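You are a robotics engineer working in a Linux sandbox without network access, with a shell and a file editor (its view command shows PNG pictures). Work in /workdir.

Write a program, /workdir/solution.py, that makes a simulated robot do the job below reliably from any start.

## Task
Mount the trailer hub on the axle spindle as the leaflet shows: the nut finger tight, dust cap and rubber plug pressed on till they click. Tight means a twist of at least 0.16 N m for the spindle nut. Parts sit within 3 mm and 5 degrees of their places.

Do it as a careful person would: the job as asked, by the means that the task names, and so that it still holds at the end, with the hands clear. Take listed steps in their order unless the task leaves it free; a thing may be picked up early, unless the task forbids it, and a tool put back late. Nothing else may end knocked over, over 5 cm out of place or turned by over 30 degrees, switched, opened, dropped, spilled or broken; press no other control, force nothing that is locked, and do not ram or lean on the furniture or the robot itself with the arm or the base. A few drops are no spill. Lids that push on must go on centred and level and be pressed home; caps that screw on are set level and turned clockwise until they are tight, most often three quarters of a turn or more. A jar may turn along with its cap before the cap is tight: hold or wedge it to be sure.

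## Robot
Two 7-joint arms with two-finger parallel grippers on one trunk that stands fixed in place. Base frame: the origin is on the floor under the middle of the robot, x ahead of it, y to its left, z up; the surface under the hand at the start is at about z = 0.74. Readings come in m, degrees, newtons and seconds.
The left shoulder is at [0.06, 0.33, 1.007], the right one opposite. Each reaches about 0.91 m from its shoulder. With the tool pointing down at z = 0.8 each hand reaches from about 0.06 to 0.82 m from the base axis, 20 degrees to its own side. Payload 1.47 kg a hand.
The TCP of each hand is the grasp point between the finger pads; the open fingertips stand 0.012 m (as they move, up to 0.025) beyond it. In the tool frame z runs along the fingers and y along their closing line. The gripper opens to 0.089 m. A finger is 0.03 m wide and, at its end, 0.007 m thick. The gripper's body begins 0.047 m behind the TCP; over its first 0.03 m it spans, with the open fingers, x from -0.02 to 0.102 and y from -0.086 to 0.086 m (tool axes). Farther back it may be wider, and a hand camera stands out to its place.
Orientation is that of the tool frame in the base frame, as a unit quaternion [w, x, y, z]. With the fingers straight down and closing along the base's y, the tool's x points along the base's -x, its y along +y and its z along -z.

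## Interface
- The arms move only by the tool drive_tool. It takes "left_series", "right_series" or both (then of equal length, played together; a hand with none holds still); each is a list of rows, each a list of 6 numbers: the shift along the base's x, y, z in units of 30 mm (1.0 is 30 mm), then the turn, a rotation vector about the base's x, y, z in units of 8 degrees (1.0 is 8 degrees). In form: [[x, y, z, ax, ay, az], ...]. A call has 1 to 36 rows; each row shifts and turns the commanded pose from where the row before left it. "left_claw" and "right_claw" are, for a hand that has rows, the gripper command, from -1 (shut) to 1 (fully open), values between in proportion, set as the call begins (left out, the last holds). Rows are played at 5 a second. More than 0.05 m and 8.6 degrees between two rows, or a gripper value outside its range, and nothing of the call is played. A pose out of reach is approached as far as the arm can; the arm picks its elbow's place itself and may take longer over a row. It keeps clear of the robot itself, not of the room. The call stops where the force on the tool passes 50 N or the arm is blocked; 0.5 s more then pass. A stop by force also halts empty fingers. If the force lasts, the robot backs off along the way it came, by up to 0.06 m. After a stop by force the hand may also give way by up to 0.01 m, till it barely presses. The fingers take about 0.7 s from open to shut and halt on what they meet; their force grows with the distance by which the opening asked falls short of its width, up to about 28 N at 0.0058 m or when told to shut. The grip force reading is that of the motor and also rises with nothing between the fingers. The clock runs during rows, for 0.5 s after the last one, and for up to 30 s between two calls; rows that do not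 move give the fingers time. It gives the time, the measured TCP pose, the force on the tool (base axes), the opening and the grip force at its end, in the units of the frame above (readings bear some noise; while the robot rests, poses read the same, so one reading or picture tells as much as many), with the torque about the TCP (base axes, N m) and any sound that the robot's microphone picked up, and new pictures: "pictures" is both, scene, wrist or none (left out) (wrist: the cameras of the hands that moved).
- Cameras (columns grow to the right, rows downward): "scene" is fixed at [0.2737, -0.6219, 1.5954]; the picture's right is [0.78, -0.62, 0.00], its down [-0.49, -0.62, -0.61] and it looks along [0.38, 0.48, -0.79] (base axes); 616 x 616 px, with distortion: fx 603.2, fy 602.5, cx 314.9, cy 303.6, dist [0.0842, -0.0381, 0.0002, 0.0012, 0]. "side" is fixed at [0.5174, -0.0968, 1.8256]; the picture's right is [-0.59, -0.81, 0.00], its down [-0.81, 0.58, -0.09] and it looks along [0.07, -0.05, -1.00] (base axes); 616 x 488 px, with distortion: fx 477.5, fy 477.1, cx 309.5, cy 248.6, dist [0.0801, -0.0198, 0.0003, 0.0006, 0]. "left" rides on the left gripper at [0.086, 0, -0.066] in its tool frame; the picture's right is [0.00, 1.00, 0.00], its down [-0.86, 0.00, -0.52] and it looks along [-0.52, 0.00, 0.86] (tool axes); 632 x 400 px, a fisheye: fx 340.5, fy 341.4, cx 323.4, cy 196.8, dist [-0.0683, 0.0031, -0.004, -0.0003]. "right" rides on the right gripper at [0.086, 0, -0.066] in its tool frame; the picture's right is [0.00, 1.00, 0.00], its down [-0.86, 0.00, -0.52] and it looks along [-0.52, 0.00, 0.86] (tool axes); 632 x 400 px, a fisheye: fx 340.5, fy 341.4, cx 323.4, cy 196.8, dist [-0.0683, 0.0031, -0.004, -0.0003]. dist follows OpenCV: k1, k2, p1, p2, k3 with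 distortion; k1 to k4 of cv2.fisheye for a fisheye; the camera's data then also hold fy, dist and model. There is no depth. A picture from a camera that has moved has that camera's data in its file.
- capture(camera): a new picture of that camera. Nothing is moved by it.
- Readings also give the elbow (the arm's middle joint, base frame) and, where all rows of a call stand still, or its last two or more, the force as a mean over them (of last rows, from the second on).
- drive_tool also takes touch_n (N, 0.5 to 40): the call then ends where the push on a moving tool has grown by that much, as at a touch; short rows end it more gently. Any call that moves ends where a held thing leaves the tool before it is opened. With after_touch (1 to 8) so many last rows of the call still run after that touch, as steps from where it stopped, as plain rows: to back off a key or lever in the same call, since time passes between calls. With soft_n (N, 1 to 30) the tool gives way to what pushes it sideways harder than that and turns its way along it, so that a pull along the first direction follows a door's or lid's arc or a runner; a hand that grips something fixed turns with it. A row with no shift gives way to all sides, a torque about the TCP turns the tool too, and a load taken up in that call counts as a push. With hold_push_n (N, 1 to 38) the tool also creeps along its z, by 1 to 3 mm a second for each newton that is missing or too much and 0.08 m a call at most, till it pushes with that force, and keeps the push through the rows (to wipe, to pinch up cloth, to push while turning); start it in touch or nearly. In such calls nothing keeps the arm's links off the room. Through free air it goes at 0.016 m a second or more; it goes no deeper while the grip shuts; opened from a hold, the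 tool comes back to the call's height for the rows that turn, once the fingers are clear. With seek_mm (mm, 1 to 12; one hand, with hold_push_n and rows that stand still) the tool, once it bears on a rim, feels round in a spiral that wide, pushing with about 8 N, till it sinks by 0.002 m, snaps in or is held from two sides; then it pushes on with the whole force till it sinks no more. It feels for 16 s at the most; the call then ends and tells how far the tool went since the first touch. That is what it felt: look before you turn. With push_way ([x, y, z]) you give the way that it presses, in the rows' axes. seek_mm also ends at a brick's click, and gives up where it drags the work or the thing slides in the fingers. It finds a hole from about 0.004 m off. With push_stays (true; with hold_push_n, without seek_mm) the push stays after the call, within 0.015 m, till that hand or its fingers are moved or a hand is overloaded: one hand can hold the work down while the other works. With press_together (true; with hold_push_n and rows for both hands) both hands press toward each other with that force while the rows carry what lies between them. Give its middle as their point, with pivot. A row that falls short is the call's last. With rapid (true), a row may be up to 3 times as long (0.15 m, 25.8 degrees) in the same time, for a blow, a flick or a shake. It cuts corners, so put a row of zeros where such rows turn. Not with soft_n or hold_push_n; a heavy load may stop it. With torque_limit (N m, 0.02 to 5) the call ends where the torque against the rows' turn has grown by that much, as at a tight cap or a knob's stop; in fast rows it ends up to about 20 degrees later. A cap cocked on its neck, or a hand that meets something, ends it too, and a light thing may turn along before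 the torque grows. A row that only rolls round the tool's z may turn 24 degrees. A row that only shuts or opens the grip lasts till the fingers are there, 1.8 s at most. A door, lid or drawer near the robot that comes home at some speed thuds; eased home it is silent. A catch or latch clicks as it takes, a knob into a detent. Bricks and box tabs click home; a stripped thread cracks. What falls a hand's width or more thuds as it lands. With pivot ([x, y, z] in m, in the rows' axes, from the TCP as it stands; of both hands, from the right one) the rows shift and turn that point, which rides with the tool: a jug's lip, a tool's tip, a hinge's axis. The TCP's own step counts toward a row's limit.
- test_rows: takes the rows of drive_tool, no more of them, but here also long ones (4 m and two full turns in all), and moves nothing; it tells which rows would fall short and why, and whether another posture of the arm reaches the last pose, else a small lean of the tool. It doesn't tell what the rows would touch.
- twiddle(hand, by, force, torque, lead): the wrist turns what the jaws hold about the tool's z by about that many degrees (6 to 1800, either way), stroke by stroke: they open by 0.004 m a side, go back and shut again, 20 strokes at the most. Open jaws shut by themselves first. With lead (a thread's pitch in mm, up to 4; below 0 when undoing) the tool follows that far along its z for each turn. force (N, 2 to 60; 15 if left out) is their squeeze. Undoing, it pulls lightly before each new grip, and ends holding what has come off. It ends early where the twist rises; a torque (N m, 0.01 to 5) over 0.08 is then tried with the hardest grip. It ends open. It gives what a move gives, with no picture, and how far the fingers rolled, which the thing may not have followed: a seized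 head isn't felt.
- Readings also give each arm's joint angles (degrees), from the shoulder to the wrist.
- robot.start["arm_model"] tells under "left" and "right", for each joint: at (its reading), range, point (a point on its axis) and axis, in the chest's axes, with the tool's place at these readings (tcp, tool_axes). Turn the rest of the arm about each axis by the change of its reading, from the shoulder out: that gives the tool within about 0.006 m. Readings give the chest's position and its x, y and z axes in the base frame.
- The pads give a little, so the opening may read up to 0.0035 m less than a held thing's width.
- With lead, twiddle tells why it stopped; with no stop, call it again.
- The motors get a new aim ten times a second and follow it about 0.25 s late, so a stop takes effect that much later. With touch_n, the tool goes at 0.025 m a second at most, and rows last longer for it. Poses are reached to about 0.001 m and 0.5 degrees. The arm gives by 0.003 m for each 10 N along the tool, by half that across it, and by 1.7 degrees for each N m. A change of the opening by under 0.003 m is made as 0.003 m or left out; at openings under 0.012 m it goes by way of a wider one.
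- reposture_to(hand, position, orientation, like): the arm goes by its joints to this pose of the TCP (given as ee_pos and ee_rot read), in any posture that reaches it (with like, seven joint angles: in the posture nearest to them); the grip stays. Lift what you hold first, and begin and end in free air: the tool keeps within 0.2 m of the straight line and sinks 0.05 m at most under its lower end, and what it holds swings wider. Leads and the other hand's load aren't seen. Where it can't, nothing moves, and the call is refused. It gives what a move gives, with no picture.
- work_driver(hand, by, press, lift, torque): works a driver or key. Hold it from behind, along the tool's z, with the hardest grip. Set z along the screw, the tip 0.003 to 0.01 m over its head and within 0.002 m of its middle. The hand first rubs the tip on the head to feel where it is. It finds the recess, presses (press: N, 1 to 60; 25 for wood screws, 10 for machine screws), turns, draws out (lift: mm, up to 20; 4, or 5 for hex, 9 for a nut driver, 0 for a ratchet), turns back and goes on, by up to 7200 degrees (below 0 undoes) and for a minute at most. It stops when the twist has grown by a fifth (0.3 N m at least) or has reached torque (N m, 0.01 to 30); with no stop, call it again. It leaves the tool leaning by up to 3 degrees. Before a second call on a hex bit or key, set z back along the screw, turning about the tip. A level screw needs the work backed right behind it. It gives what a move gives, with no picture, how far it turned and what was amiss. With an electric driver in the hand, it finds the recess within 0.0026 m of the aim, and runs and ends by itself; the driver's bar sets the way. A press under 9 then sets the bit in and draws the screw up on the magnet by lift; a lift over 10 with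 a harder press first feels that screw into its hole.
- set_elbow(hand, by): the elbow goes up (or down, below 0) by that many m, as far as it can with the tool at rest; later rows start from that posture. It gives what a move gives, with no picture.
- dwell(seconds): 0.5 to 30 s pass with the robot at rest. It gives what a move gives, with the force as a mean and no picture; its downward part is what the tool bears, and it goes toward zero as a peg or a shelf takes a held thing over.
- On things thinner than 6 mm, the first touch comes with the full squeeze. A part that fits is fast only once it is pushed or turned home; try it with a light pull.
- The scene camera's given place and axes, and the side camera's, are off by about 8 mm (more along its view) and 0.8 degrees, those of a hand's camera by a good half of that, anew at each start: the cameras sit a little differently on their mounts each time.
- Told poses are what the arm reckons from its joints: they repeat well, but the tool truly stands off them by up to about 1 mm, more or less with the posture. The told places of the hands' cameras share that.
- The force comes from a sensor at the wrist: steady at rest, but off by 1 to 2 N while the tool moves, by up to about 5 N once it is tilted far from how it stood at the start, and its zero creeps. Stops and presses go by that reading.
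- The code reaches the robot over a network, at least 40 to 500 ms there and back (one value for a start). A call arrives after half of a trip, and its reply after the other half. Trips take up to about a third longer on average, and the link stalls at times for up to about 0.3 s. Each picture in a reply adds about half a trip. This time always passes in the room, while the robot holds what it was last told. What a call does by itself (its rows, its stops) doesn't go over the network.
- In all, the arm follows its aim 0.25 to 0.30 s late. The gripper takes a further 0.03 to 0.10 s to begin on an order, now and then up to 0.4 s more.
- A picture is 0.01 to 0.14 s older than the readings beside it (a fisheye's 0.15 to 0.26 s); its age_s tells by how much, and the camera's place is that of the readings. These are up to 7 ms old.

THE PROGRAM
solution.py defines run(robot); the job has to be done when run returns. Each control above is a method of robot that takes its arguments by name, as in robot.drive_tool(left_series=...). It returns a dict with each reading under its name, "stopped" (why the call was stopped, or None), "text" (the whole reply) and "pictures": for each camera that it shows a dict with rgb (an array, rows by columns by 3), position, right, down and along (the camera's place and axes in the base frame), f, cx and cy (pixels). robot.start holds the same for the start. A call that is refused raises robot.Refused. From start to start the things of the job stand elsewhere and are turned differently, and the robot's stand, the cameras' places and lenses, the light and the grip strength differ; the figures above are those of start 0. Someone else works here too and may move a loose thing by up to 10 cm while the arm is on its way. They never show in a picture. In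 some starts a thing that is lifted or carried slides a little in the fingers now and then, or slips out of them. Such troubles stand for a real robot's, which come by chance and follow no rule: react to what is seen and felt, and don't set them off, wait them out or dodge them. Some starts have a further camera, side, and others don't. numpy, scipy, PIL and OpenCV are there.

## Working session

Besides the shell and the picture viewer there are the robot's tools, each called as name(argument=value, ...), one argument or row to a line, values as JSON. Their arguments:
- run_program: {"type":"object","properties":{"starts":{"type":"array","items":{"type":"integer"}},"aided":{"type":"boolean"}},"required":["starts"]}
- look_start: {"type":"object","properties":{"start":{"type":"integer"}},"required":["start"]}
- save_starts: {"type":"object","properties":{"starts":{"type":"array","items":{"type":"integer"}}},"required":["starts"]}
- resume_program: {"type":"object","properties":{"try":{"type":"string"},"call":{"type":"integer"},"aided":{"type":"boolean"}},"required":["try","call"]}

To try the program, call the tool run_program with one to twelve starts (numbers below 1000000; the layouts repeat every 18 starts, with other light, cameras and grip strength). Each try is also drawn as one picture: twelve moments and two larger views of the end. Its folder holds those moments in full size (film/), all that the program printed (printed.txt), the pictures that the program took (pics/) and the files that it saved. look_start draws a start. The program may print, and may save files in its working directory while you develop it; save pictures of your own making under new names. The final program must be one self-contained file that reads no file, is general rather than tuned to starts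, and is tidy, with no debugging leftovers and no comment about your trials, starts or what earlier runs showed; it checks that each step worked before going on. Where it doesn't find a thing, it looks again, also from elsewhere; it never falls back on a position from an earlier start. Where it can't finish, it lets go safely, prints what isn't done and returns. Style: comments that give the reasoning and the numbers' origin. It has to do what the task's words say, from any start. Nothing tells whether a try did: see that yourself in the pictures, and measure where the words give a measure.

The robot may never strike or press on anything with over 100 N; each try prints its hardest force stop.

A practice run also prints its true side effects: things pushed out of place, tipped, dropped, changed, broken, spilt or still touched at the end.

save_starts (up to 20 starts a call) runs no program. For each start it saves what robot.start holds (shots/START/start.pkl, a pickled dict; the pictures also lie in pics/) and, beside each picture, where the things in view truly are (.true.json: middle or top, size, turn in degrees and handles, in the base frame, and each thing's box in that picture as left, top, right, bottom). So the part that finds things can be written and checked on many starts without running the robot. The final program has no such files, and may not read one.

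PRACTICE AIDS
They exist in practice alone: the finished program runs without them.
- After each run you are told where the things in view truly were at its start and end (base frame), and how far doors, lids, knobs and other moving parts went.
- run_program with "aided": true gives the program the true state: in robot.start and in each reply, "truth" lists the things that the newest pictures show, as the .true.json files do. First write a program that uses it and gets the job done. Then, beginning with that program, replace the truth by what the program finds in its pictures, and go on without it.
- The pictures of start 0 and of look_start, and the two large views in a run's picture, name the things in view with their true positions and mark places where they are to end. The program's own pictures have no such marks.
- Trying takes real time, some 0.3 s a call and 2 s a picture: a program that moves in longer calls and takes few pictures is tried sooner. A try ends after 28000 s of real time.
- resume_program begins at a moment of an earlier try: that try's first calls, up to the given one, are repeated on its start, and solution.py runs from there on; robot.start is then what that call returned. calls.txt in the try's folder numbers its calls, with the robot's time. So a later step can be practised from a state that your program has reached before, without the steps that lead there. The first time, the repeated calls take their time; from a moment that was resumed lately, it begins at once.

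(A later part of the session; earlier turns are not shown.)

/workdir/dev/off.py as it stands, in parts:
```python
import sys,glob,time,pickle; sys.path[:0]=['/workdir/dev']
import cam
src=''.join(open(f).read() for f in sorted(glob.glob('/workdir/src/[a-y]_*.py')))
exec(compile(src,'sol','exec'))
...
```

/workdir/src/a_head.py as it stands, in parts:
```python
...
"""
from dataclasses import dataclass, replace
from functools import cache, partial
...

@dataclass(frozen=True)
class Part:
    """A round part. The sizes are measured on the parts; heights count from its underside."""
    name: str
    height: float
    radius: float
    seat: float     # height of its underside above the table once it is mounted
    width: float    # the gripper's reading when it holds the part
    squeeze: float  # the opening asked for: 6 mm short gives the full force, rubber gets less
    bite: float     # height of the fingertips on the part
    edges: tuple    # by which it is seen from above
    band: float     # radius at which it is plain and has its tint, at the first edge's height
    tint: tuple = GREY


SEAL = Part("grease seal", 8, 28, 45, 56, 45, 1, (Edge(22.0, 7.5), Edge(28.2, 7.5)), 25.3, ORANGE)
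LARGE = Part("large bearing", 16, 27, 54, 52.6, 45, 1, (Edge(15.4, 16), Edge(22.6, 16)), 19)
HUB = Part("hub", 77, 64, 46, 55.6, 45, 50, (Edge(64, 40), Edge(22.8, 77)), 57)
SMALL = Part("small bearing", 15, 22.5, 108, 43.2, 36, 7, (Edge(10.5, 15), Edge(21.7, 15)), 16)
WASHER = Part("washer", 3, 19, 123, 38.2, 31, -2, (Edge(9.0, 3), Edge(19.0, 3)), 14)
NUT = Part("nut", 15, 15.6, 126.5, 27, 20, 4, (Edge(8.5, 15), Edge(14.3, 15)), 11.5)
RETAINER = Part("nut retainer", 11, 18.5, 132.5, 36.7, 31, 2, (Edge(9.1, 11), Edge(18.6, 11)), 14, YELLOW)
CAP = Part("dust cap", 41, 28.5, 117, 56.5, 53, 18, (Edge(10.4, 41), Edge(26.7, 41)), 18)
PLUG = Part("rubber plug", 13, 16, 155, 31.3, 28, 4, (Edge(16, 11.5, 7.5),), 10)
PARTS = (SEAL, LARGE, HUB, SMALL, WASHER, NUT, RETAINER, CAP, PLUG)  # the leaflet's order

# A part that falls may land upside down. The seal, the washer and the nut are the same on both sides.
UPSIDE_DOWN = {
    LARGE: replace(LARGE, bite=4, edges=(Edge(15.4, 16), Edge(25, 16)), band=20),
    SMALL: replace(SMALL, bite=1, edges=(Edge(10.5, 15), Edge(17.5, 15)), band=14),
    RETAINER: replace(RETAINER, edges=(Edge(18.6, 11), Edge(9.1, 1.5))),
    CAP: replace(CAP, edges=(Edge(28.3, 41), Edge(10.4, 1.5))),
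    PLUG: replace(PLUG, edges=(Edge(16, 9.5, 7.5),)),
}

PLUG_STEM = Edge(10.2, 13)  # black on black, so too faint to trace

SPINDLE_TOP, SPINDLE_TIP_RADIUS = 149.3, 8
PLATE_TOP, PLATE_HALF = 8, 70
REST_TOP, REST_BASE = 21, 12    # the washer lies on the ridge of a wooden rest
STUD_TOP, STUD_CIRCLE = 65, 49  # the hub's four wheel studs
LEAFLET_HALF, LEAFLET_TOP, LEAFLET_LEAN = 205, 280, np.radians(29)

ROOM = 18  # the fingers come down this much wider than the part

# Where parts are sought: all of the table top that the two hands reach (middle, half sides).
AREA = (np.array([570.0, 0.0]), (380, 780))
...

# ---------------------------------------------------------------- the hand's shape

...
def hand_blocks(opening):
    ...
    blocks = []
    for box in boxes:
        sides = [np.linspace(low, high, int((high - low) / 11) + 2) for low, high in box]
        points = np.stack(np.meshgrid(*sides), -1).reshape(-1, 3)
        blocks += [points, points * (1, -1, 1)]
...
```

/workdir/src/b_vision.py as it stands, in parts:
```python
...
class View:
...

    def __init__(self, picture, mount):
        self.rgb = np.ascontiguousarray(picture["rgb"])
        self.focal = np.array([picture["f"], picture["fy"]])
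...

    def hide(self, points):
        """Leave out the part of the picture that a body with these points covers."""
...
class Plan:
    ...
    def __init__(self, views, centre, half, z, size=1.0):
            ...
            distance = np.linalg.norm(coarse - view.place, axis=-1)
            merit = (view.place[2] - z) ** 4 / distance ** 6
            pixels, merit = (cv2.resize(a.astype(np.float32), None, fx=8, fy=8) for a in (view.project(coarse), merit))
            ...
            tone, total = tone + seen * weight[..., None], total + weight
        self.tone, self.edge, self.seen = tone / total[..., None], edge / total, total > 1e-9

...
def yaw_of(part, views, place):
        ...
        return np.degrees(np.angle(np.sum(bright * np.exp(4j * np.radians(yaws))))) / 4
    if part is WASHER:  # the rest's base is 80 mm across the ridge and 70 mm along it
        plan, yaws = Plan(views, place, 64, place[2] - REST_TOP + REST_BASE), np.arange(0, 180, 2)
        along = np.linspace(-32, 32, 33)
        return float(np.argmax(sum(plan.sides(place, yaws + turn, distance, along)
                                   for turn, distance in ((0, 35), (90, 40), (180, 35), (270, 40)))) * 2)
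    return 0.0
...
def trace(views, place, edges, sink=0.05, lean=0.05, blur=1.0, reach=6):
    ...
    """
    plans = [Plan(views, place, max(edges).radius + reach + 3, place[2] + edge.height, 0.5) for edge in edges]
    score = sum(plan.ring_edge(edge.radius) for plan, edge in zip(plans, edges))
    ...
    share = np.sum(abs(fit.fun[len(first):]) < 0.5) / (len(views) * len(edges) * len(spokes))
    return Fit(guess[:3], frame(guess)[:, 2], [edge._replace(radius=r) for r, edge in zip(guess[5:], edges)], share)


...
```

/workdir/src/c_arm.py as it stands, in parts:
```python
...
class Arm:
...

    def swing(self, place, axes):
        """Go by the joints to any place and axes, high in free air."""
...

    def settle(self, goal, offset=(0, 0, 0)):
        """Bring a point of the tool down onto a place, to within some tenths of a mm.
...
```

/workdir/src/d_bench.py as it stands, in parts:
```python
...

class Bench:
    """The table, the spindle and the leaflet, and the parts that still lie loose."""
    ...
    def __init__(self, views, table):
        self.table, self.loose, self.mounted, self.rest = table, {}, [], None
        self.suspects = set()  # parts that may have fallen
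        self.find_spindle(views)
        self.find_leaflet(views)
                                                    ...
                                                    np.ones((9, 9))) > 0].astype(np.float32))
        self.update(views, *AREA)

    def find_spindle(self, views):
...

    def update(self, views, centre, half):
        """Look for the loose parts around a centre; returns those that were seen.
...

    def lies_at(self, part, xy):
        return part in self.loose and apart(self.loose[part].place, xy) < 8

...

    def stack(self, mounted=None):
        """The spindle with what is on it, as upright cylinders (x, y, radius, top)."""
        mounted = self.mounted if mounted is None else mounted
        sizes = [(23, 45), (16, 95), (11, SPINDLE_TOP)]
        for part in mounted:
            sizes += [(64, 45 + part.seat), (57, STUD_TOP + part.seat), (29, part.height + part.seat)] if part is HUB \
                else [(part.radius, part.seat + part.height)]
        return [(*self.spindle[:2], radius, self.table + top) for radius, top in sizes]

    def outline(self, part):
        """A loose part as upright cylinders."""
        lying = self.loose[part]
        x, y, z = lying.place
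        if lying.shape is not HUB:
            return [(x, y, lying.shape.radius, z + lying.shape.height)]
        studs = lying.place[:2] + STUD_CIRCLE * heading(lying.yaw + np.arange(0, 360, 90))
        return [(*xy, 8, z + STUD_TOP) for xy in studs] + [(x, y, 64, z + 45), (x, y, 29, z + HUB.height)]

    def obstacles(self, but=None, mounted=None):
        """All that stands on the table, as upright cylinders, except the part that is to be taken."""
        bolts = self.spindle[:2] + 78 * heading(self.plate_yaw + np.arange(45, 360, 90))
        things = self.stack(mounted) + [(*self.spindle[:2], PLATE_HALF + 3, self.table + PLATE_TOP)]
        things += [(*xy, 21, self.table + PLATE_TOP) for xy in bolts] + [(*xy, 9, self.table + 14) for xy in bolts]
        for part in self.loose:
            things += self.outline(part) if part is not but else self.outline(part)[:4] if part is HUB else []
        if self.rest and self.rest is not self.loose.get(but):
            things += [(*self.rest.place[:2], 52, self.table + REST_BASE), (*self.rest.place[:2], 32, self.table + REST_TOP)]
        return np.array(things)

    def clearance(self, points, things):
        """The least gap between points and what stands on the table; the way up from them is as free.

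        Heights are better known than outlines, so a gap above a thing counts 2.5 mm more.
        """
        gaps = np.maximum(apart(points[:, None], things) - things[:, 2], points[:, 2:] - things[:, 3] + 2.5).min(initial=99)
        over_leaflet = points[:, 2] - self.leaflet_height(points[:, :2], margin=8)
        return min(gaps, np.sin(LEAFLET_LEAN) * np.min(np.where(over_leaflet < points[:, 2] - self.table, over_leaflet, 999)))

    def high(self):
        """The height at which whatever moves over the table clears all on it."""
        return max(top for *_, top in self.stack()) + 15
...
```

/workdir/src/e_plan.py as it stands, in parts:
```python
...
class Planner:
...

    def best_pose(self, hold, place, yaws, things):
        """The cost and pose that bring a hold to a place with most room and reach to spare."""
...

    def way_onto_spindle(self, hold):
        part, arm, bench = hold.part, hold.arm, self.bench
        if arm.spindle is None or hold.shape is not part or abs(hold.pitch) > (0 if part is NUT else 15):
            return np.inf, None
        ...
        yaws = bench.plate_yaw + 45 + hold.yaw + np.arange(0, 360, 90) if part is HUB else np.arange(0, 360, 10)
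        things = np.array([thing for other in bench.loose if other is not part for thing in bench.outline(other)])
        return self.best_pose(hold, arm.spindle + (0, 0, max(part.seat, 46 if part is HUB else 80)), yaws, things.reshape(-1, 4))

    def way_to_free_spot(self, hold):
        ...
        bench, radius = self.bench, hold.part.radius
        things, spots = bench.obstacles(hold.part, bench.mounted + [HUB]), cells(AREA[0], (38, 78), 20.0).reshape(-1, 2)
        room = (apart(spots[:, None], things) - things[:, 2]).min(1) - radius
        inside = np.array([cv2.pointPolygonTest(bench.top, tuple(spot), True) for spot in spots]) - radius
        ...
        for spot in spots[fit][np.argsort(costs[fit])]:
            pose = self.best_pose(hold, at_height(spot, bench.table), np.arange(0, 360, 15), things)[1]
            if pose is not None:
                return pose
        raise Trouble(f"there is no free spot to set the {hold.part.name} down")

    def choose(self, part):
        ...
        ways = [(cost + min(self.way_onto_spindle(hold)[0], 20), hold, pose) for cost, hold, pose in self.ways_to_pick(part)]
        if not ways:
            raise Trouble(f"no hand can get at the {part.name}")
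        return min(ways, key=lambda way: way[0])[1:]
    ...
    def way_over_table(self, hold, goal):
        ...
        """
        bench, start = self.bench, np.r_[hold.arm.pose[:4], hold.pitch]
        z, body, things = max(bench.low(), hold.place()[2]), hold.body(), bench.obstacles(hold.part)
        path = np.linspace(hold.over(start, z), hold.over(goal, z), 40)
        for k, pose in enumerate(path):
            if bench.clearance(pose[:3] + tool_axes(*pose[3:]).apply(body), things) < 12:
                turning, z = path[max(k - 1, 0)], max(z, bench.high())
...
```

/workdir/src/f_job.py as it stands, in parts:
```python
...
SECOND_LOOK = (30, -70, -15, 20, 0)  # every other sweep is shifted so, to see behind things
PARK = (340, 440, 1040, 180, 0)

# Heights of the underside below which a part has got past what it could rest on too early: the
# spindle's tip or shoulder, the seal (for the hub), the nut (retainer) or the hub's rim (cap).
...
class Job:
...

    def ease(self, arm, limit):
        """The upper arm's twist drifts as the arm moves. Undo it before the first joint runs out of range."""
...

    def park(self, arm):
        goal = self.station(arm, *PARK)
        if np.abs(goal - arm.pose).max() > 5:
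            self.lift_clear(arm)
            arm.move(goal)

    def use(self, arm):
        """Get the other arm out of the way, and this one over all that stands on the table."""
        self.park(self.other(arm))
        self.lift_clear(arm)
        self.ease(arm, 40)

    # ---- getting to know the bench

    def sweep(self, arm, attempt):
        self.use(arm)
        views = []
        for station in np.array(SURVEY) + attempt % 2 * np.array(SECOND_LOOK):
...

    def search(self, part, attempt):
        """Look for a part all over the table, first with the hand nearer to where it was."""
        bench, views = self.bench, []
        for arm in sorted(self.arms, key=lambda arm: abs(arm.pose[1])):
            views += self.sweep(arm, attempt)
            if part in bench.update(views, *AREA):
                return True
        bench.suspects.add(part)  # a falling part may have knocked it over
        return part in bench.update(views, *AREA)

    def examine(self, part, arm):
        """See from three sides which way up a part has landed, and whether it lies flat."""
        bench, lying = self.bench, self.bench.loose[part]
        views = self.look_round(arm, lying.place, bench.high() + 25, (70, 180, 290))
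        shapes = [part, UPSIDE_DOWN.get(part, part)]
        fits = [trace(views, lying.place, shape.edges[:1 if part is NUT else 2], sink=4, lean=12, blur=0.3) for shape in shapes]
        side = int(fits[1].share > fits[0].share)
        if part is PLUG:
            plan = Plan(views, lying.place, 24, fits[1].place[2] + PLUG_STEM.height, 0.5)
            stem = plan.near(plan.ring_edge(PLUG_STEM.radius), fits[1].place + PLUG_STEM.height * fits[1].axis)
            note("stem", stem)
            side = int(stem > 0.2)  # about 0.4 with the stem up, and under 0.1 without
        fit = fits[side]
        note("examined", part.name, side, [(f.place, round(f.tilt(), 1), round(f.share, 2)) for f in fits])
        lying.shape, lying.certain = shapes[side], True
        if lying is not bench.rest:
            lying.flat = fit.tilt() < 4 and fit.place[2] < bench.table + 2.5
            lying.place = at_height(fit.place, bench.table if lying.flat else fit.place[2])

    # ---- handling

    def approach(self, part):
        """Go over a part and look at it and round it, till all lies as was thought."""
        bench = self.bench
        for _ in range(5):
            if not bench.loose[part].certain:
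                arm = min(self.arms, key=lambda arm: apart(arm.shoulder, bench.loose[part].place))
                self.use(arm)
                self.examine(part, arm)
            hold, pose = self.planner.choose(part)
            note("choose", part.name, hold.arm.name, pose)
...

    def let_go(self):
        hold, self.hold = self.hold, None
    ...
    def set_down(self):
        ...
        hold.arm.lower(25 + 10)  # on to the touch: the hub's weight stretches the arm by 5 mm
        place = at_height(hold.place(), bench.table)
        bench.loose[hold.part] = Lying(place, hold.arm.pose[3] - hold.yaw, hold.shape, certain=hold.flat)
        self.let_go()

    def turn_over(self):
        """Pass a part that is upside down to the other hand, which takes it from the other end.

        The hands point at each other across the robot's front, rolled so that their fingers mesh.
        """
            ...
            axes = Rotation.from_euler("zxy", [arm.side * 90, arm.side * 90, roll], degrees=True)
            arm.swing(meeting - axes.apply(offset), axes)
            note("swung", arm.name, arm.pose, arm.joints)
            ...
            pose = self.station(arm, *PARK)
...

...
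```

View /workdir/v/a.png

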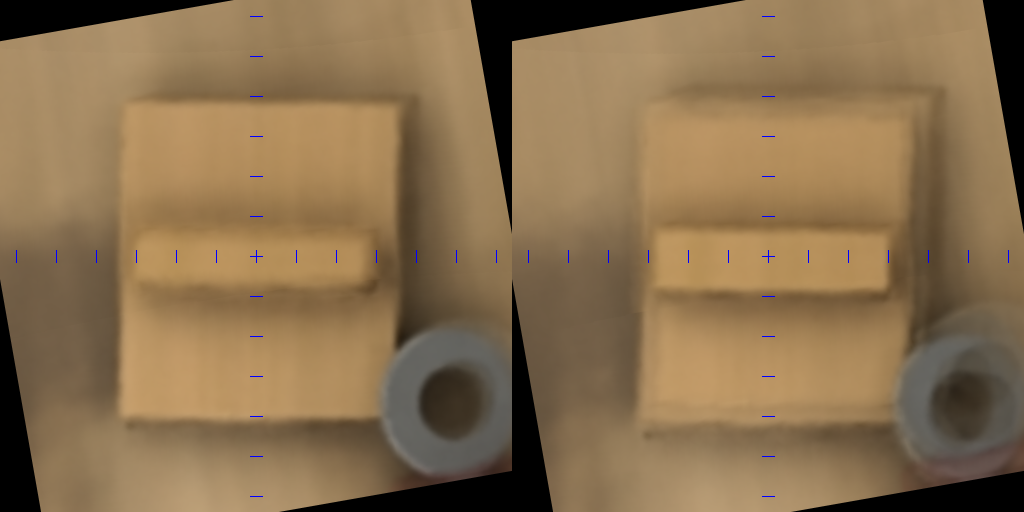

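```bash
cd /workdir; cp -r src src_v3; cat > /tmp/e.py <<'E'
import sys; sys.path[:0]=['/workdir/dev']
from sub import sub
def between(f,a,b,new):
    p='/workdir/src/'+f; s=open(p).read(); i=s.index(a); j=s.index(b,i) if b else len(s); open(p,'w').write(s[:i]+new+s[j:])
# ---- head
sub('a_head.py','from dataclasses import','from copy import copy\nfrom dataclasses import')
sub('a_head.py','56, 45, 1, (Edge(22.0','56, 45, 0, (Edge(22.0')
sub('a_head.py','43.2, 36, 7,','43.2, 36, 4,')
sub('a_head.py','38.2, 31, -2,','38.2, 31, -5,')
sub('a_head.py','36.7, 31, 2,','36.7, 31, 1,')
sub('a_head.py','31.3, 28, 4,','31.3, 28, 2.5,')
between('a_head.py','REST_TOP, REST_BASE','STUD_TOP','''REST_TOP, RIDGE_HALF = 21, (29, 7.5)  # the washer lies on the ridge of a wooden rest
REST_BASE, REST_HALF = 12, (35, 39.5)
FLANGE_TOP = 45
''')
sub('a_head.py','''ROOM = 18  # the fingers come down this much wider than the part

''','''UP = np.array([0.0, 0.0, 1.0])

''')
sub('a_head.py','''# ---------------------------------------------------------------- the hand's shape''','''def tilt(axis):
    return np.degrees(np.arccos(min(axis[2], 1)))


def leaning(angle, toward):
    """The axis that leans by an angle toward a heading."""
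    return at_height(np.sin(np.radians(angle)) * heading(toward), np.cos(np.radians(angle)))


def lean_of(axis):
    """The least turn that brings the upright onto an axis."""
    return Rotation.from_quat([*np.cross(UP, axis), 1 + axis[2]])


# ---------------------------------------------------------------- the hand's shape''')
sub('a_head.py','''    for box in boxes:
        sides = [np.linspace(low, high, int((high - low) / 11) + 2) for low, high in box]''','''    for box in boxes:
        step = 11 if blocks else 5.5  # the fingertips go closest to things
        sides = [np.linspace(low, high, int((high - low) / step) + 2) for low, high in box]''')
# ---- vision
sub('b_vision.py','''    def hide(self, points):''','''    def squared(self, axis, pivot):
        """The view as it would be if all were turned about a pivot till that axis stood upright."""
        view, turn = copy(self), lean_of(axis).as_matrix()
        view.place, view.axes = pivot + (self.place - pivot) @ turn, self.axes @ turn
        return view

    def hide(self, points):''')
sub('b_vision.py','merit = (view.place[2] - z) ** 4 / distance ** 6','merit = max(view.place[2] - z, 0) ** 4 / distance ** 6')
sub('b_vision.py','''        self.tone, self.edge, self.seen = tone / total[..., None], edge / total, total > 1e-9''',
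'''        self.tone, self.seen = (tone / total[..., None]).astype(np.float32), total > 1e-9
        self.edge = (edge / total).astype(np.complex64)''')
sub('b_vision.py','''    if part is WASHER:  # the rest's base is 80 mm across the ridge and 70 mm along it
''','''    if part is WASHER:
''')
sub('b_vision.py','''        return float(np.argmax(sum(plan.sides(place, yaws + turn, distance, along)
                                   for turn, distance in ((0, 35), (90, 40), (180, 35), (270, 40)))) * 2)''',
'''        return float(yaws[np.argmax(sum(plan.sides(place, yaws + 90 * k, REST_HALF[k % 2], along) for k in range(4)))])''')
between('b_vision.py','@dataclass\nclass Fit','    plans = [','''@dataclass
class Fit:
    """Where a part's edges were found."""
    place: np.ndarray
    axis: np.ndarray
    share: float  # of the points on the edges, those that were seen where they belong


def trace(views, place, edges, axis=UP, sink=0.05, lean=0.05, blur=1.0, reach=6):
    """Refine a place and axis to a fraction of a pixel from the edges round them.

    They may be off by `reach` sideways, by about `sink` in height and `lean` degrees in
    tilt. Blur shifts an edge evenly all round, so the radii may be off by about `blur`.
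    """
    views = [view.squared(axis, place) for view in views]
''')
sub('b_vision.py','''    return Fit(guess[:3], frame(guess)[:, 2], [edge._replace(radius=r) for r, edge in zip(guess[5:], edges)], share)
''','''    return Fit(place + lean_of(axis).apply(guess[:3] - place), lean_of(axis).apply(frame(guess)[:, 2]), share)
''')
open('/workdir/src/b_vision.py','a').write('''def pose_of(part, views, spot):
    """How a fallen part lies near a spot on what bears it: its shape that way up and its fit, or None.

    Either side may be up, and it may lean any way; each such pose is tried, 12 degrees and 4 mm apart.
    """
    shapes, found = {part, UPSIDE_DOWN.get(part, part)}, {}
    axes = [leaning(angle, toward) for angle, count in ((0, 1), (12, 6), (24, 11), (36, 15))
            for toward in np.arange(count) * 360 / count]
    for axis in axes:
        squared = [view.squared(axis, spot) for view in views]
        plan_at = cache(lambda height: Plan(squared, spot, part.radius + 26, spot[2] + height))
        for shape, z in product(shapes, range(0, 25, 4)):
            score = likeness(shape, lambda height: plan_at(z + height))
            score, xy = plan_at(z + part.edges[0].height).best(score - 9.0 * (apart(plan_at(z + part.edges[0].height).xy, spot) > 22))
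            if score > found.get(shape, [0.25])[0]:  # what is not this part scores 0.2 at most
                found[shape] = score, spot + lean_of(axis).apply(at_height(xy, spot[2] + z) - spot), axis
    fits = {shape: trace(views, place, shape.bold_edges(), axis, sink=2, lean=6, blur=0.3, reach=2)
            for shape, (_, place, axis) in found.items()}
    note("pose", part.name, spot, [(s is part, round(found[s][0], 2), f.place, round(tilt(f.axis)), round(f.share, 2)) for s, f in fits.items()])
    if max([fit.share for fit in fits.values()], default=0) < 0.4:
        return None
    shape = max(fits, key=lambda shape: fits[shape].share)
    if part is PLUG and len(fits) == 2:  # its outline is the same either way up, but the stem shows
        fit = fits[shape]
        plan = Plan([view.squared(fit.axis, fit.place) for view in views], fit.place, 16,
                    fit.place[2] + shape.edges[0].height + 3.5, 0.5)
        stem = plan.near(plan.ring_edge(PLUG_STEM_RADIUS), fit.place)
        note("stem", stem)
        shape = UPSIDE_DOWN[part] if stem > 0.2 else part  # about 0.4 with the stem up, and under 0.1 without
    return shape, fits[shape]


''')
sub('a_head.py','PLUG_STEM = Edge(10.2, 13)  # black on black, so too faint to trace','PLUG_STEM_RADIUS = 10.2')
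sub('a_head.py','''    tint: tuple = GREY
''','''    tint: tuple = GREY

    def bold_edges(self):
        """The edges that are true circles: the nut's outline is a hexagon."""
        return self.edges[:1] if self is NUT else self.edges
''')
# ---- arm
between('c_arm.py','    EASY =','\n    def __init__','')
between('c_arm.py','    def swing(','    def settle(','''    def twist(self):
        """How far the first joint has drifted from facing the hand."""
        return abs(self.joints[0] + self.side * self.yaw_for(self.pose, 0))

    def swing(self, place, axes, like):
        """Go by the joints to any place and axes, high in free air, in the posture nearest to these angles."""
        stop = self.call("reposture_to", hand=self.name, position=(np.array(place) / 1000).tolist(),
                         orientation=np.roll(axes.as_quat(), 1).tolist(), like=list(like))
        if stop:
            raise Trouble(f"the {self.name} arm was {stop}")

''')
between('c_arm.py','@dataclass\nclass Hold',None,'''@dataclass
class Hold:
    """How a part sits in a hand, or is to."""
    arm: Arm
    part: Part
    shape: Part         # the part as it is seen and gripped: itself, or upside down
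    offset: np.ndarray  # the middle of its underside, in the tool frame
    pitch: float        # the tool's pitch at which the part is level
    bite: float         # height of the fingertips on the part
    room: float = 18    # the fingers come down this much wider than the part
    yaw: float = 0.0    # the tool's yaw less the part's
    neat: bool = True   # fit for mounting; any other hold only serves to bring the part into the open

    def place(self):
        return self.arm.point(self.offset)

    def gape(self):
        return self.shape.width + self.room

    def pose_for(self, place, yaw, axis=UP):
        """The pose that has the part at a place, as near to that axis as the tool's pitch can bring it."""
        pitch = self.pitch - np.degrees(np.arctan2(axis[:2] @ heading(yaw), axis[2]))
        return np.r_[place - tool_axes(yaw, pitch).apply(self.offset), yaw, pitch]

    def over(self, pose, z):
        """The pose above another at which the part and the fingertips are no lower than z."""
        under = tool_axes(*pose[3:]).apply(self.offset)[2] + min(self.bite, 0)
        return np.r_[pose[:2], z - under + self.shape.radius * abs(np.sin(np.radians(pose[4] - self.pitch))), pose[3:]]

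    def body(self):
        """Points (tool frame) that fill the hand and outline the part."""
        rim = self.shape.radius * heading(np.arange(0, 360, 15))
        return np.concatenate([*hand_blocks(self.shape.width),
                               self.offset + tool_axes(0, self.pitch).inv().apply(at_height(rim, 0))])

    def check(self):
        """Make sure that the part is between the fingers."""
        if self.part is SEAL:  # too soft to tell by the grip's force, or for the robot to notice its loss
            plan = Plan([self.arm.look()], self.place(), 24, self.place()[2] + SEAL.height)
            orange = np.mean(np.linalg.norm(tints(plan.tone) - ORANGE, axis=-1) < 0.2)
            note("orange", orange)
            held = orange > 0.06  # it fills a fifth of this square
        else:
            held = self.arm.grip_force > 4
        if not held:
            raise Lost(f"the {self.part.name} is not in the hand")

    def measure(self):
        """See where the part is in the fingers now."""
        self.check()
        if self.part is SEAL:  # squeezed, it is no longer round; its bore is wide enough to do without
            return
        arm, place, view = self.arm, self.place(), self.arm.look()
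        edges, ahead = self.shape.bold_edges(), heading(arm.pose[3])
        fit = trace([view], place + np.r_[3 * ahead, 0], edges, blur=0.5)
        # One view cannot tell lower from nearer. The grip is good to 2 mm, so more than that is a slide down.
        shift = (fit.place - place)[:2] @ ahead
        if shift > 2.2:
            sight = view.place - fit.place - edges[0].height * UP
            fit = trace([view], place - UP * shift * sight[2] / (sight[:2] @ ahead), edges, blur=0.5, reach=2)
        note("held", self.part.name, arm.opening, arm.grip_force, arm.offset_of(fit.place) - self.offset, fit.share, "err", _err(self.part, fit.place, arm))
        if fit.share < 0.25:
            raise Trouble(f"the {self.part.name} does not sit well in the hand")
        self.offset = arm.offset_of(fit.place)


''')
# ---- bench
between('d_bench.py','@dataclass\nclass Lying','class Bench','''@dataclass
class Lying:
    """How a loose part lies."""
    place: np.ndarray  # the middle of its underside
    yaw: float         # see yaw_of
    shape: Part        # the part itself, or upside down
    axis: np.ndarray   # UP itself if it lies flat

    def top(self):
        return self.place[2] + self.shape.height * self.axis[2] + self.shape.radius * np.hypot(*self.axis[:2])


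def block(xy, top, radius=0, half=(0, 0), yaw=0):
    """Something that stands on the table: a cylinder, or a box with these half sides."""
    return (*xy[:2], top, radius, *half, yaw)


def beside(points, blocks):
    """How far each point lies outside each block, seen from above."""
    to = points[:, None, :2] - blocks[:, :2]
    along, across = (abs((to * heading(blocks[:, 6] + 90 * k)).sum(-1)) - blocks[:, 4 + k] for k in (0, 1))
    return np.hypot(np.maximum(along, 0), np.maximum(across, 0)) - blocks[:, 3]


''')
sub('d_bench.py','''        self.suspects = set()  # parts that may have fallen
''','''        self.handled = set()  # once lifted, a part may fall and land any way up
''')
sub('d_bench.py','''        self.update(views, *AREA)
''','''        self.update_all(views)
''')
between('d_bench.py','    def update(','    def lies_at(','''    def hide_stack(self, views):
        for view, (x, y, top, radius, *_) in product(views, self.stack()):
            rim = np.array([x, y]) + radius * heading(np.arange(0, 360, 20))
            view.hide(np.r_[at_height(rim, top), at_height(rim, max(top - 60, self.table))])

    def clutter(self, views):
        """A map of where something lies on the table or the plate: 3 views in 4 see neither wood nor red there."""
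        self.hide_stack(views)
        xy, odd, seen = cells(*AREA, 2.0), 0, 0
        for view in views:
            plane = at_height(xy, self.table + 6)
            tone = view.sample(view.tone, plane)
            counts = (view.sample(view.valid, plane) > 0.5) & (apart(xy, view.place) < 450)
            red = (np.linalg.norm(tints(tone) - RED, axis=-1) < 0.17) & (apart(xy, self.spindle) < 1.5 * PLATE_HALF)
            odd, seen = odd + (counts & ~is_wood(tone) & ~red), seen + counts
        top = cv2.fillPoly(np.zeros(odd.shape), [np.rint((self.top - xy[0, 0]) / 2).astype(np.int32)], 1)
        return xy, (odd > 0.75 * seen) & (top > 0) & (self.leaflet_height(xy, margin=10) == self.table)

    def strays(self, views, part):
        """Spots where something of the part's size lies that is not accounted for, the likeliest first."""
        xy, odd = self.clutter(views)
        known = np.array(self.stack()[:1] + self.bolts() + [b for other in self.loose for b in self.outline(other)])
        odd[odd] = beside(xy[odd], known).min(1) > 3
        disc = apart(cells((0, 0), 2 * int(part.radius / 2) + 3, 2.0), (0, 0)) < part.radius + 2
        filled, spots = cv2.filter2D(odd.astype(np.float32), -1, disc / disc.sum()), []
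        while filled.max() > 0.2 and len(spots) < 3:  # a ring, or a part on its side, fills a third of its disc
            spots.append(xy[np.unravel_index(filled.argmax(), filled.shape)])
            note("stray", spots[-1], filled.max())
            filled[apart(xy, spots[-1]) < 2 * part.radius] = 0
        return [at_height(spot, self.table) for spot in spots]

    def update_all(self, views):
        xy, odd = self.clutter(views)
        xy = xy[cv2.erode(odd.astype(np.uint8), np.ones((3, 3))) > 0]
        if len(xy):
            self.update(views, (xy.max(0) + xy.min(0)) / 2, np.ptp(xy, axis=0) / 2 + 40)

    def update(self, views, centre, half):
        """Look around a centre for the parts that lie flat; returns those that were seen.

        A part that has been handled is only sought where it was left.
        """
        self.hide_stack(views)
        plan_at = cache(lambda z: Plan(views, centre, half, z))
        plan, finds = plan_at(self.table + SEAL.edges[0].height), []
        for part in PARTS[len(self.mounted):]:
            known = self.loose.get(part)
            if known and not plan.at(np.pad(plan.seen[25:-25, 25:-25], 25), known.place[:2]):
                continue  # where it lay is not in view, so there is no ground to think it elsewhere
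            if part not in self.handled:
                poses = [(part, self.table + z, True) for z in ((0, REST_TOP) if part is WASHER else (0,))]
            else:
                poses = [(known.shape, known.place[2], self.lies_at(part, plan.xy))] if known and known.axis is UP else []
            finds += [(part, shape, z, np.where(where, likeness(shape, lambda height: plan_at(z + height)), -1))
                      for shape, z, where in poses]
        # One ring can pass for another, so the best fit claims its ground first. The hub, whose bore
        # looks like several parts, comes before all, and then the parts that lie where they lay.
        seen, taken = [], self.leaflet_height(plan.xy) > self.table
        while finds:
            peaks = [plan.best(np.where(taken, -1, score)) for *_, score in finds]
            ranks = [score + (score > self.SURE) * (2 * (part is HUB) + self.lies_at(part, xy))
                     for (score, xy), (part, *_) in zip(peaks, finds)]
            (score, xy), (part, shape, z, _) = max(zip(ranks, peaks, finds), key=lambda entry: entry[0])[1:]
            if score < self.SURE:
                break
            place = at_height(xy, z)
            note("seen", part.name, shape is part, place, score) if not self.lies_at(part, xy) else 0
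            self.loose[part] = Lying(place, yaw_of(part, views, place), shape, UP)
            if z == self.table + REST_TOP:
                self.rest = self.loose[part]
            seen.append(part)
            taken |= apart(plan.xy, place) < part.radius + 10
            finds = [find for find in finds if find[0] is not part]
        return seen

    def record(self, part, views, shape, fit):
        """Note how a fallen part lies. With nothing near to lean on, it lies flat on the table."""
        gap = beside(fit.place[None], self.obstacles(part)).min() - part.radius
        flat = tilt(fit.axis) < 6 and fit.place[2] < self.table + 2.5 or gap > 3 and tilt(fit.axis) < 20
        place = at_height(fit.place, self.table) if flat else fit.place
        self.loose[part] = Lying(place, yaw_of(part, views, place), shape, UP if flat else fit.axis)

''')
between('d_bench.py','    def stack(',None,'''    def stack(self, mounted=None):
        """The spindle with what is on it."""
        sizes = [(45, 23), (95, 16), (SPINDLE_TOP, 11)]
        for part in self.mounted if mounted is None else mounted:
            sizes += [(part.seat + FLANGE_TOP, 64), (part.seat + STUD_TOP, 57), (part.seat + part.height, 29)] \\
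                if part is HUB else [(part.seat + part.height, part.radius)]
        return [block(self.spindle, self.table + top, radius) for top, radius in sizes]

    def bolts(self):
        return [block(self.spindle[:2] + 79 * heading(self.plate_yaw + turn), self.table + 14, 8) for turn in range(45, 360, 90)]

    def outline(self, part):
        lying = self.loose[part]
        if part is not HUB:
            return [block(lying.place, lying.top(), part.radius)]
        studs = lying.place[:2] + STUD_CIRCLE * heading(lying.yaw + np.arange(0, 360, 90))
        return [*(block(xy, lying.place[2] + STUD_TOP, 8) for xy in studs),
                block(lying.place, lying.place[2] + FLANGE_TOP, 64), block(lying.place, lying.top(), 29)]

    def obstacles(self, but=None, mounted=None):
        """All that stands on the table, except the part that is to be taken."""
        blocks = self.stack(mounted) + self.bolts()
        blocks += [block(self.spindle, self.table + PLATE_TOP, 0, (PLATE_HALF, PLATE_HALF), self.plate_yaw)]
        for part in self.loose:
            blocks += self.outline(part) if part is not but else self.outline(part)[:4] if part is HUB else []
        if self.rest and self.rest is not self.loose.get(but):
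            blocks += [block(self.rest.place, self.table + top, 1, half, self.rest.yaw)
                       for top, half in ((REST_BASE, REST_HALF), (REST_TOP, RIDGE_HALF))]
        return np.array(blocks)

    def clearance(self, points, blocks):
        """The least gap between points and what stands on the table; the way up from them is as free.

        Heights are better known than outlines, so a gap above a thing counts 2.5 mm more.
        """
        low = points[points[:, 2] < blocks[:, 2].max(initial=0) + 20]
        gaps = np.maximum(beside(low, blocks), low[:, 2:] - blocks[:, 2] + 2.5).min(initial=20)
        over_leaflet = points[:, 2] - self.leaflet_height(points[:, :2], margin=8)
        return min(gaps, np.sin(LEAFLET_LEAN) * np.min(np.where(over_leaflet < points[:, 2] - self.table, over_leaflet, 999)))

    def high(self):
        """The height at which whatever moves over the table clears all on it."""
        return max(top for _, _, top, *_ in self.stack()) + 15

    def low(self):
        """The height that clears the loose things, wherever someone may have pushed them."""
        return max([self.table + REST_TOP] + [lying.top() for lying in self.loose.values()]) + 15


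''')
sub('d_bench.py','return part in self.loose and apart(self.loose[part].place, xy) < 8','return part in self.loose and apart(self.loose[part].place, xy) < 8')
# ---- plan
between('e_plan.py','    def best_pose(','    def way_onto_spindle(','''    def best_pose(self, hold, place, yaws, blocks, axis=UP):
        """The cost and pose that bring a hold to a place with most room and reach to spare."""
        arm, best = hold.arm, (np.inf, None)
        hand = np.concatenate(hand_blocks(hold.gape()))
        blocks = blocks[apart(blocks, place) < 220]
        for yaw in yaws:
            turn = arm.turn_for(place, yaw)
            pose = hold.pose_for(place, arm.yaw_for(place, turn), axis)
            spare = min(arm.spare_reach(pose), arm.spare_reach(hold.over(pose, self.bench.high())))
            cost = abs(turn - 180) / 60 + max(20 - spare, 0) / 10
            if Arm.TURNS[0] <= turn <= Arm.TURNS[1] and spare >= 0 and cost < best[0]:
                gap = self.bench.clearance(pose[:3] + tool_axes(*pose[3:]).apply(hand), blocks)
                cost += max(16 - gap, 0) ** 2 / 10
                if gap > (3 if hold.neat else 1) and cost < best[0]:
                    best = cost, pose
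        return best

    def grasp(self, arm, part, shape, pitch=0, floor=-np.inf):
        """The hold on a level part, with the fingertips no lower than a floor (counted from its underside)."""
        corner = 8 * np.sign(pitch)  # a leaning finger takes the part near its lower corner
        bite = max(shape.bite, floor + corner * np.sin(np.radians(pitch)))
        offset = (corner, 0, fingertip(shape.squeeze)) + tool_axes(0, pitch).inv().apply(-bite * UP)
        return Hold(arm, part, shape, offset, pitch, bite)

    def ways_to_pick(self, part, mounted=None):
        """(cost, hold, pose) for each hand and pitch that can take a part that lies flat."""
        lying, blocks = self.bench.loose[part], self.bench.obstacles(part, mounted)
        if part is NUT:  # by its flats
            turns = np.arange(30, 360, 60)
        elif part is HUB:  # between its studs
            turns = np.arange(45, 360, 90)
        elif lying is self.bench.rest:  # beside the ridge
            turns = (0, -10, 10, -20, 20, 180, 170, 190, 160, 200)
        else:
            turns = np.arange(0, 360, 10)
        for arm, (pitch, price) in product(self.arms, self.PITCHES * (lying.axis is UP)):
            hold = self.grasp(arm, part, lying.shape, pitch, self.bench.table - lying.place[2])
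            cost, pose = self.best_pose(hold, lying.place, lying.yaw + np.array(turns), blocks)
            if pose is not None:
                hold.yaw = pose[3] - lying.yaw
                yield cost + price, hold, pose

    def ways_to_free(self, part):
        """(cost, hold, pose) for a part that leans or lies in a corner: any grip that gets it out.

        The fingers shut along its level diameter, open only a little, and may take it with a
        corner of their pads or with their very tips.
        """
        bench, lying = self.bench, self.bench.loose[part]
        shape, axis, blocks = lying.shape, lying.axis, bench.obstacles(part)
        downhill = np.degrees(np.arctan2(axis[1], axis[0]))
        turns = [turn for turn in range(0, 360, 10) if tilt(axis) * abs(np.sin(np.radians(turn))) < 12]
        touching = max(shape.height / 2, shape.bite + 4)  # the height on the part where the pads meet it
        for arm, turn, (pitch, price) in product(self.arms, turns, self.PITCHES):
            yaw, along = downhill + turn, tool_axes(downhill + turn, pitch)
            level = pitch + np.degrees(np.arctan2(axis[:2] @ heading(yaw), axis[2]))
            for shift, depth in product((0, -6, 6, -11, 11), (6, 3, 0.5) if abs(level) < 46 else ()):
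                offset = (shift, 0, fingertip(shape.squeeze) - depth) + along.inv().apply(-touching * axis) * (1, 0, 1)
                hold = Hold(arm, part, shape, offset, level, touching - depth, 2 * part.radius - part.width + 7, neat=False)
                tips = hold.pose_for(lying.place, yaw, axis)[:3] + along.apply([(x, 0, fingertip(shape.width)) for x in (-15, 15)])
                if tips[:, 2].min() > bench.table:
                    cost, pose = self.best_pose(hold, lying.place, [yaw], blocks, axis)
                    if pose is not None:
                        yield cost + price + abs(shift) + 3 * (6 - depth) + abs(np.sin(np.radians(turn))) * tilt(axis), hold, pose

''')
sub('e_plan.py','''if arm.spindle is None or hold.shape is not part or abs''','''if arm.spindle is None or hold.shape is not part or not hold.neat or abs''')
sub('e_plan.py','''        things = np.array([thing for other in bench.loose if other is not part for thing in bench.outline(other)])
        return self.best_pose(hold, arm.spindle + (0, 0, max(part.seat, 46 if part is HUB else 80)), yaws, things.reshape(-1, 4))''',
'''        blocks = np.reshape([b for other in bench.loose if other is not part for b in bench.outline(other)], (-1, 7))
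        return self.best_pose(hold, arm.spindle + UP * (part.seat if part is HUB else max(part.seat, 80)), yaws, blocks)''')
sub('e_plan.py','things, spots = bench','blocks, spots = bench')
sub('e_plan.py','room = (apart(spots[:, None], things) - things[:, 2]).min(1) - radius','room = beside(spots, blocks).min(1) - radius')
sub('e_plan.py','np.arange(0, 360, 15), things)','np.arange(0, 360, 15), blocks)')
sub('e_plan.py','''        if not ways:
            raise''','''        ways = ways or list(self.ways_to_free(part))
        if not ways:
            raise''')
sub('e_plan.py','''        bench, start = self.bench, np.r_[hold.arm.pose[:4], hold.pitch]
        z, body, things = max(bench.low(), hold.place()[2]), hold.body(), bench.obstacles(hold.part)''','''        bench, start = self.bench, hold.arm.pose
        z, body, blocks = max(bench.low(), hold.place()[2]), hold.body(), bench.obstacles(hold.part)''')
sub('e_plan.py','.apply(body), things) < 12','.apply(body), blocks) < 12')
# ---- job
between('f_job.py','    def ease(','    # ---- getting to know','''    def park(self, arm):
        goal = self.station(arm, *PARK)
        if np.abs(goal - arm.pose).max() > 5:
            self.lift_clear(arm)
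            arm.move(goal)

    def use(self, arm):
        """Get the other arm out of the way, and this one over all that stands on the table."""
        self.park(self.other(arm))
        self.lift_clear(arm)
        if arm.twist() > 50:  # left to drift on, the first joint would run out of range
            note("ease", arm.name, arm.joints)
            self.park(arm)
            arm.swing(arm.pose[:3], arm.axes, PARKED_JOINTS)
            note("eased", arm.joints)

''')
sub('f_job.py','PARK = (340, 440, 1040, 180, 0)\n','PARK = (340, 440, 1040, 180, 0)\nPARKED_JOINTS = (-21, -35, 0, 136, 0, 79, 0)  # the elbow straight above the line from shoulder to hand\n')
between('f_job.py','    def search(','    def let_go(','''    def search(self, part, attempt):
        """Look for a part all over the table, first with the hand nearer to where it was."""
        bench, views, tried = self.bench, [], []
        for arm in sorted(self.arms, key=lambda arm: abs(arm.pose[1])):
            views += self.sweep(arm, attempt)
            bench.update_all(views)
            if part in bench.loose:
                return True
            for spot in bench.strays(views, part):
                if all(apart(spot, other) > 15 for other in tried) and self.examine(part, spot):
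                    return True
                tried.append(spot)
        return False

    def examine(self, part, spot):
        """See from three sides whether a fallen part lies near a spot, and how."""
        arm = min(self.arms, key=lambda arm: apart(arm.shoulder, spot))
        self.use(arm)
        views = self.look_round(arm, spot, self.bench.high() + 25, (70, 180, 290))
        self.bench.hide_stack(views)
        pose = pose_of(part, views, spot)
        if pose:
            self.bench.handled.add(part)
            self.bench.record(part, views, *pose)
            note("examined", part.name, pose[0] is part, self.bench.loose[part].place, tilt(self.bench.loose[part].axis), "err", _err(part, pose[1].place, arm))
        return bool(pose)

    # ---- handling

    def approach(self, part):
        """Go over a part and look at it and round it, till all lies as was thought."""
        bench = self.bench
        for _ in range(5):
            hold, pose = self.planner.choose(part)
            note("choose", part.name, hold.arm.name, pose, hold.neat, hold.offset, hold.pitch)
            arm, before = hold.arm, dict(bench.loose)
            self.use(arm)
            arm.move(hold.over(pose, bench.high()), hold.gape())
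            view = arm.look()
            if part not in bench.update([view], before[part].place, 150) and part not in bench.handled:
                del bench.loose[part]
                raise Trouble(f"the {part.name} is no longer where it was")
            if all(bench.lies_at(other, lying.place) for other, lying in before.items()):
                return hold, pose[3], view
        raise Trouble(f"the {part.name} does not lie still")

    def pick(self, part):
        hold, yaw, view = self.approach(part)
        arm, lying = hold.arm, self.bench.loose.pop(part)  # if this fails, it has to be found anew
        hover = UP * (lying.top() - lying.place[2] - hold.bite + 18)
        arm.move(hold.pose_for(lying.place + hover, yaw, lying.axis))
        views = [view, arm.look()]
        fit = trace(views, lying.place, hold.shape.bold_edges(), lying.axis, sink=1)
        note("traced", lying.place, fit.place, fit.share, "err", _err(part, fit.place, arm))
        if fit.share < 0.3:
            raise Trouble(f"the {part.name} is no longer where it was")
        place = at_height(fit.place, lying.place[2])
        if part in (NUT, HUB) and hold.neat:
            step = 60 if part is NUT else 90
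            yaw += (yaw_of(part, views, place) + hold.yaw - yaw + step / 2) % step - step / 2
            arm.move(hold.pose_for(place + hover, yaw))
        arm.settle(place + hover - 12 * UP, hold.offset)
        self.take(hold, place)

    def take(self, hold, place):
        """Come down round a part from just above it, and grip it."""
        arm = hold.arm
        self.bench.handled.add(hold.part)
        # The seal and the washer are so thin that the fingertips go on till they feel the table.
        thin = hold.neat and hold.shape.bite <= 0 and place[2] == self.bench.table
        try:
            if arm.lower(hold.place()[2] - place[2] + 7 * thin):
                if hold.place()[2] > place[2] + 2.5:
                    raise Trouble(f"the fingers met something on their way down to the {hold.part.name}")
                arm.play([[0, 0, 0.7, 0, 0, 0]])  # the tips swing lower as they shut
            arm.grip(hold.shape.squeeze)
            hold.offset = arm.offset_of(place) * (1, 0, 1)  # the fingers centre it
            note("gripped", arm.opening, arm.grip_force, hold.offset)
            hold.check()
        except Trouble:
            arm.grip(hold.gape())
            raise
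        self.hold = hold

    def carry(self, goal):
        for pose in self.planner.way_over_table(self.hold, goal):
            self.hold.arm.move(pose, stride=25)

''')
between('f_job.py','        place = at_height(hold.place(), bench.table)\n','    def turn_over(','''        place = at_height(hold.place(), bench.table)
        self.let_go()
        if hold.neat:
            bench.loose[hold.part] = Lying(place, hold.arm.pose[3] - hold.yaw, hold.shape, UP)
        elif not self.examine(hold.part, place):
            raise Trouble(f"the {hold.part.name} is not where it was set down")

''')
sub('f_job.py','arm.swing(meeting - axes.apply(offset), axes)','arm.swing(meeting - axes.apply(offset), axes, (0, 0, -60, 110, 0, 60, 0))')
sub('f_job.py','arm.swing(pose[:3], tool_axes(*pose[3:]))','arm.swing(pose[:3], tool_axes(*pose[3:]), PARKED_JOINTS)')
sub('f_job.py','''            if pose is not None and hold.flat:
                return pose
            if hold.shape is not part and hold.flat and abs(hold.pitch) < 5:''','''            if pose is not None:
                return pose
            if hold.shape is not part and hold.neat and hold.pitch == 0:''')
sub('f_job.py','''        if abs(hold.pitch - arm.pose[4]) > 2:
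            arm.move(hold.over(hold.pose_for(foot, pose[3]), bench.high()))
''','')
sub('f_job.py','    def put_on(self, pose):\n','    def put_on(self):\n')
sub('f_job.py','''        self.put_on(pose)

    def finish''','''        self.put_on()

    def finish''')
sub('f_job.py','''            pose = self.fetch(part)
            self.carry(pose)
            self.put_on(pose)''','''            self.carry(self.fetch(part))
            self.put_on()''')
sub('f_job.py','''self.bench.high()), part.width + ROOM)
        self.take''','''self.bench.high()), hold.gape())
        arm.settle(fit.place + UP * (part.height - part.bite + 6), hold.offset)
        self.take''')
s=open('/workdir/src/f_job.py').read().replace('fit.tilt()','tilt(fit.axis)'); open('/workdir/src/f_job.py','w').write(s)
E
python3 /tmp/e.py; dev/build.sh; cat > /tmp/a.py <<'E'
def note(*a): print('   ',*a)
exec(open('/workdir/dev/off.py').read())
import resource
calls,W,get=run_views('020_start140')
ks=sorted(W); V=[get(k) for k in ks[:16]]
t=time.time(); b=Bench(V,739.8); print('bench',time.time()-t,resource.getrusage(0).ru_maxrss/1e3,'MB')
sw=[k for k in ks if 225<k<266 and 'sweep' in W[k][2]][:8]
S=[get(k) for k in sw]; b.mounted=list(PARTS[:4]); [b.loose.pop(p) for p in PARTS[:5]]; b.handled={WASHER}
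t=time.time(); b.update_all(S); sp=b.strays(S,WASHER); print('search',time.time()-t)
ex=[get(k) for k in ks if 'examine' in W[k][2]][-3:]; b.hide_stack(ex)
t=time.time(); r=pose_of(WASHER,ex,sp[0]); print(time.time()-t,r[1]); b.record(WASHER,ex,*r)
class R: start=pickle.load(open('/workdir/shots/14/start.pkl','rb'))
arms=[Arm(R,'right'),Arm(R,'left')]
for a in arms: a.spindle=b.spindle
pl=Planner(b,arms); t=time.time(); w=sorted(pl.ways_to_free(WASHER),key=lambda w:w[0]); print(time.time()-t,len(w),[(round(c),h.offset,h.pitch,p) for c,h,p in w[:3]])
E
python3 /tmp/a.py
```

```text
1459 solution.py
    seen hub True [660.5 103.5 739.8] 0.6345961093902588
    seen dust cap True [ 406.5 -153.5  739.8] 0.804008424282074
    seen rubber plug True [611.5 270.5 739.8] 0.7985473275184631
    seen small bearing True [ 519.5 -269.5  739.8] 0.7875240445137024
    seen washer True [ 519.5 -161.5  760.8] 0.7384570240974426
    seen grease seal True [ 519.5 -367.5  739.8] 0.6922134160995483
    seen large bearing True [474.5 187.5 739.8] 0.6870655417442322
    seen nut True [479.5  64.5 739.8] 0.6633977293968201
    seen nut retainer True [ 615.5 -259.5  739.8] 0.6398144960403442
bench 4.357490062713623 365.24 MB
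    stray [ 557. -119.] 0.6876791
    stray [917. 195.] 0.4641834
    stray [569.  33.] 0.23782235
search 2.214125156402588
    pose washer [ 557.  -119.   739.8] [(True, 0.69, array([ 560.04, -118.91,  745.34]), 21, np.float64(0.67))]
2.5977635383605957 Fit(place=array([ 560.04, -118.91,  745.34]), axis=array([0.35, 0.06, 0.93]), share=np.float64(0.6694444444444444))
2.6705386638641357 0 []
```

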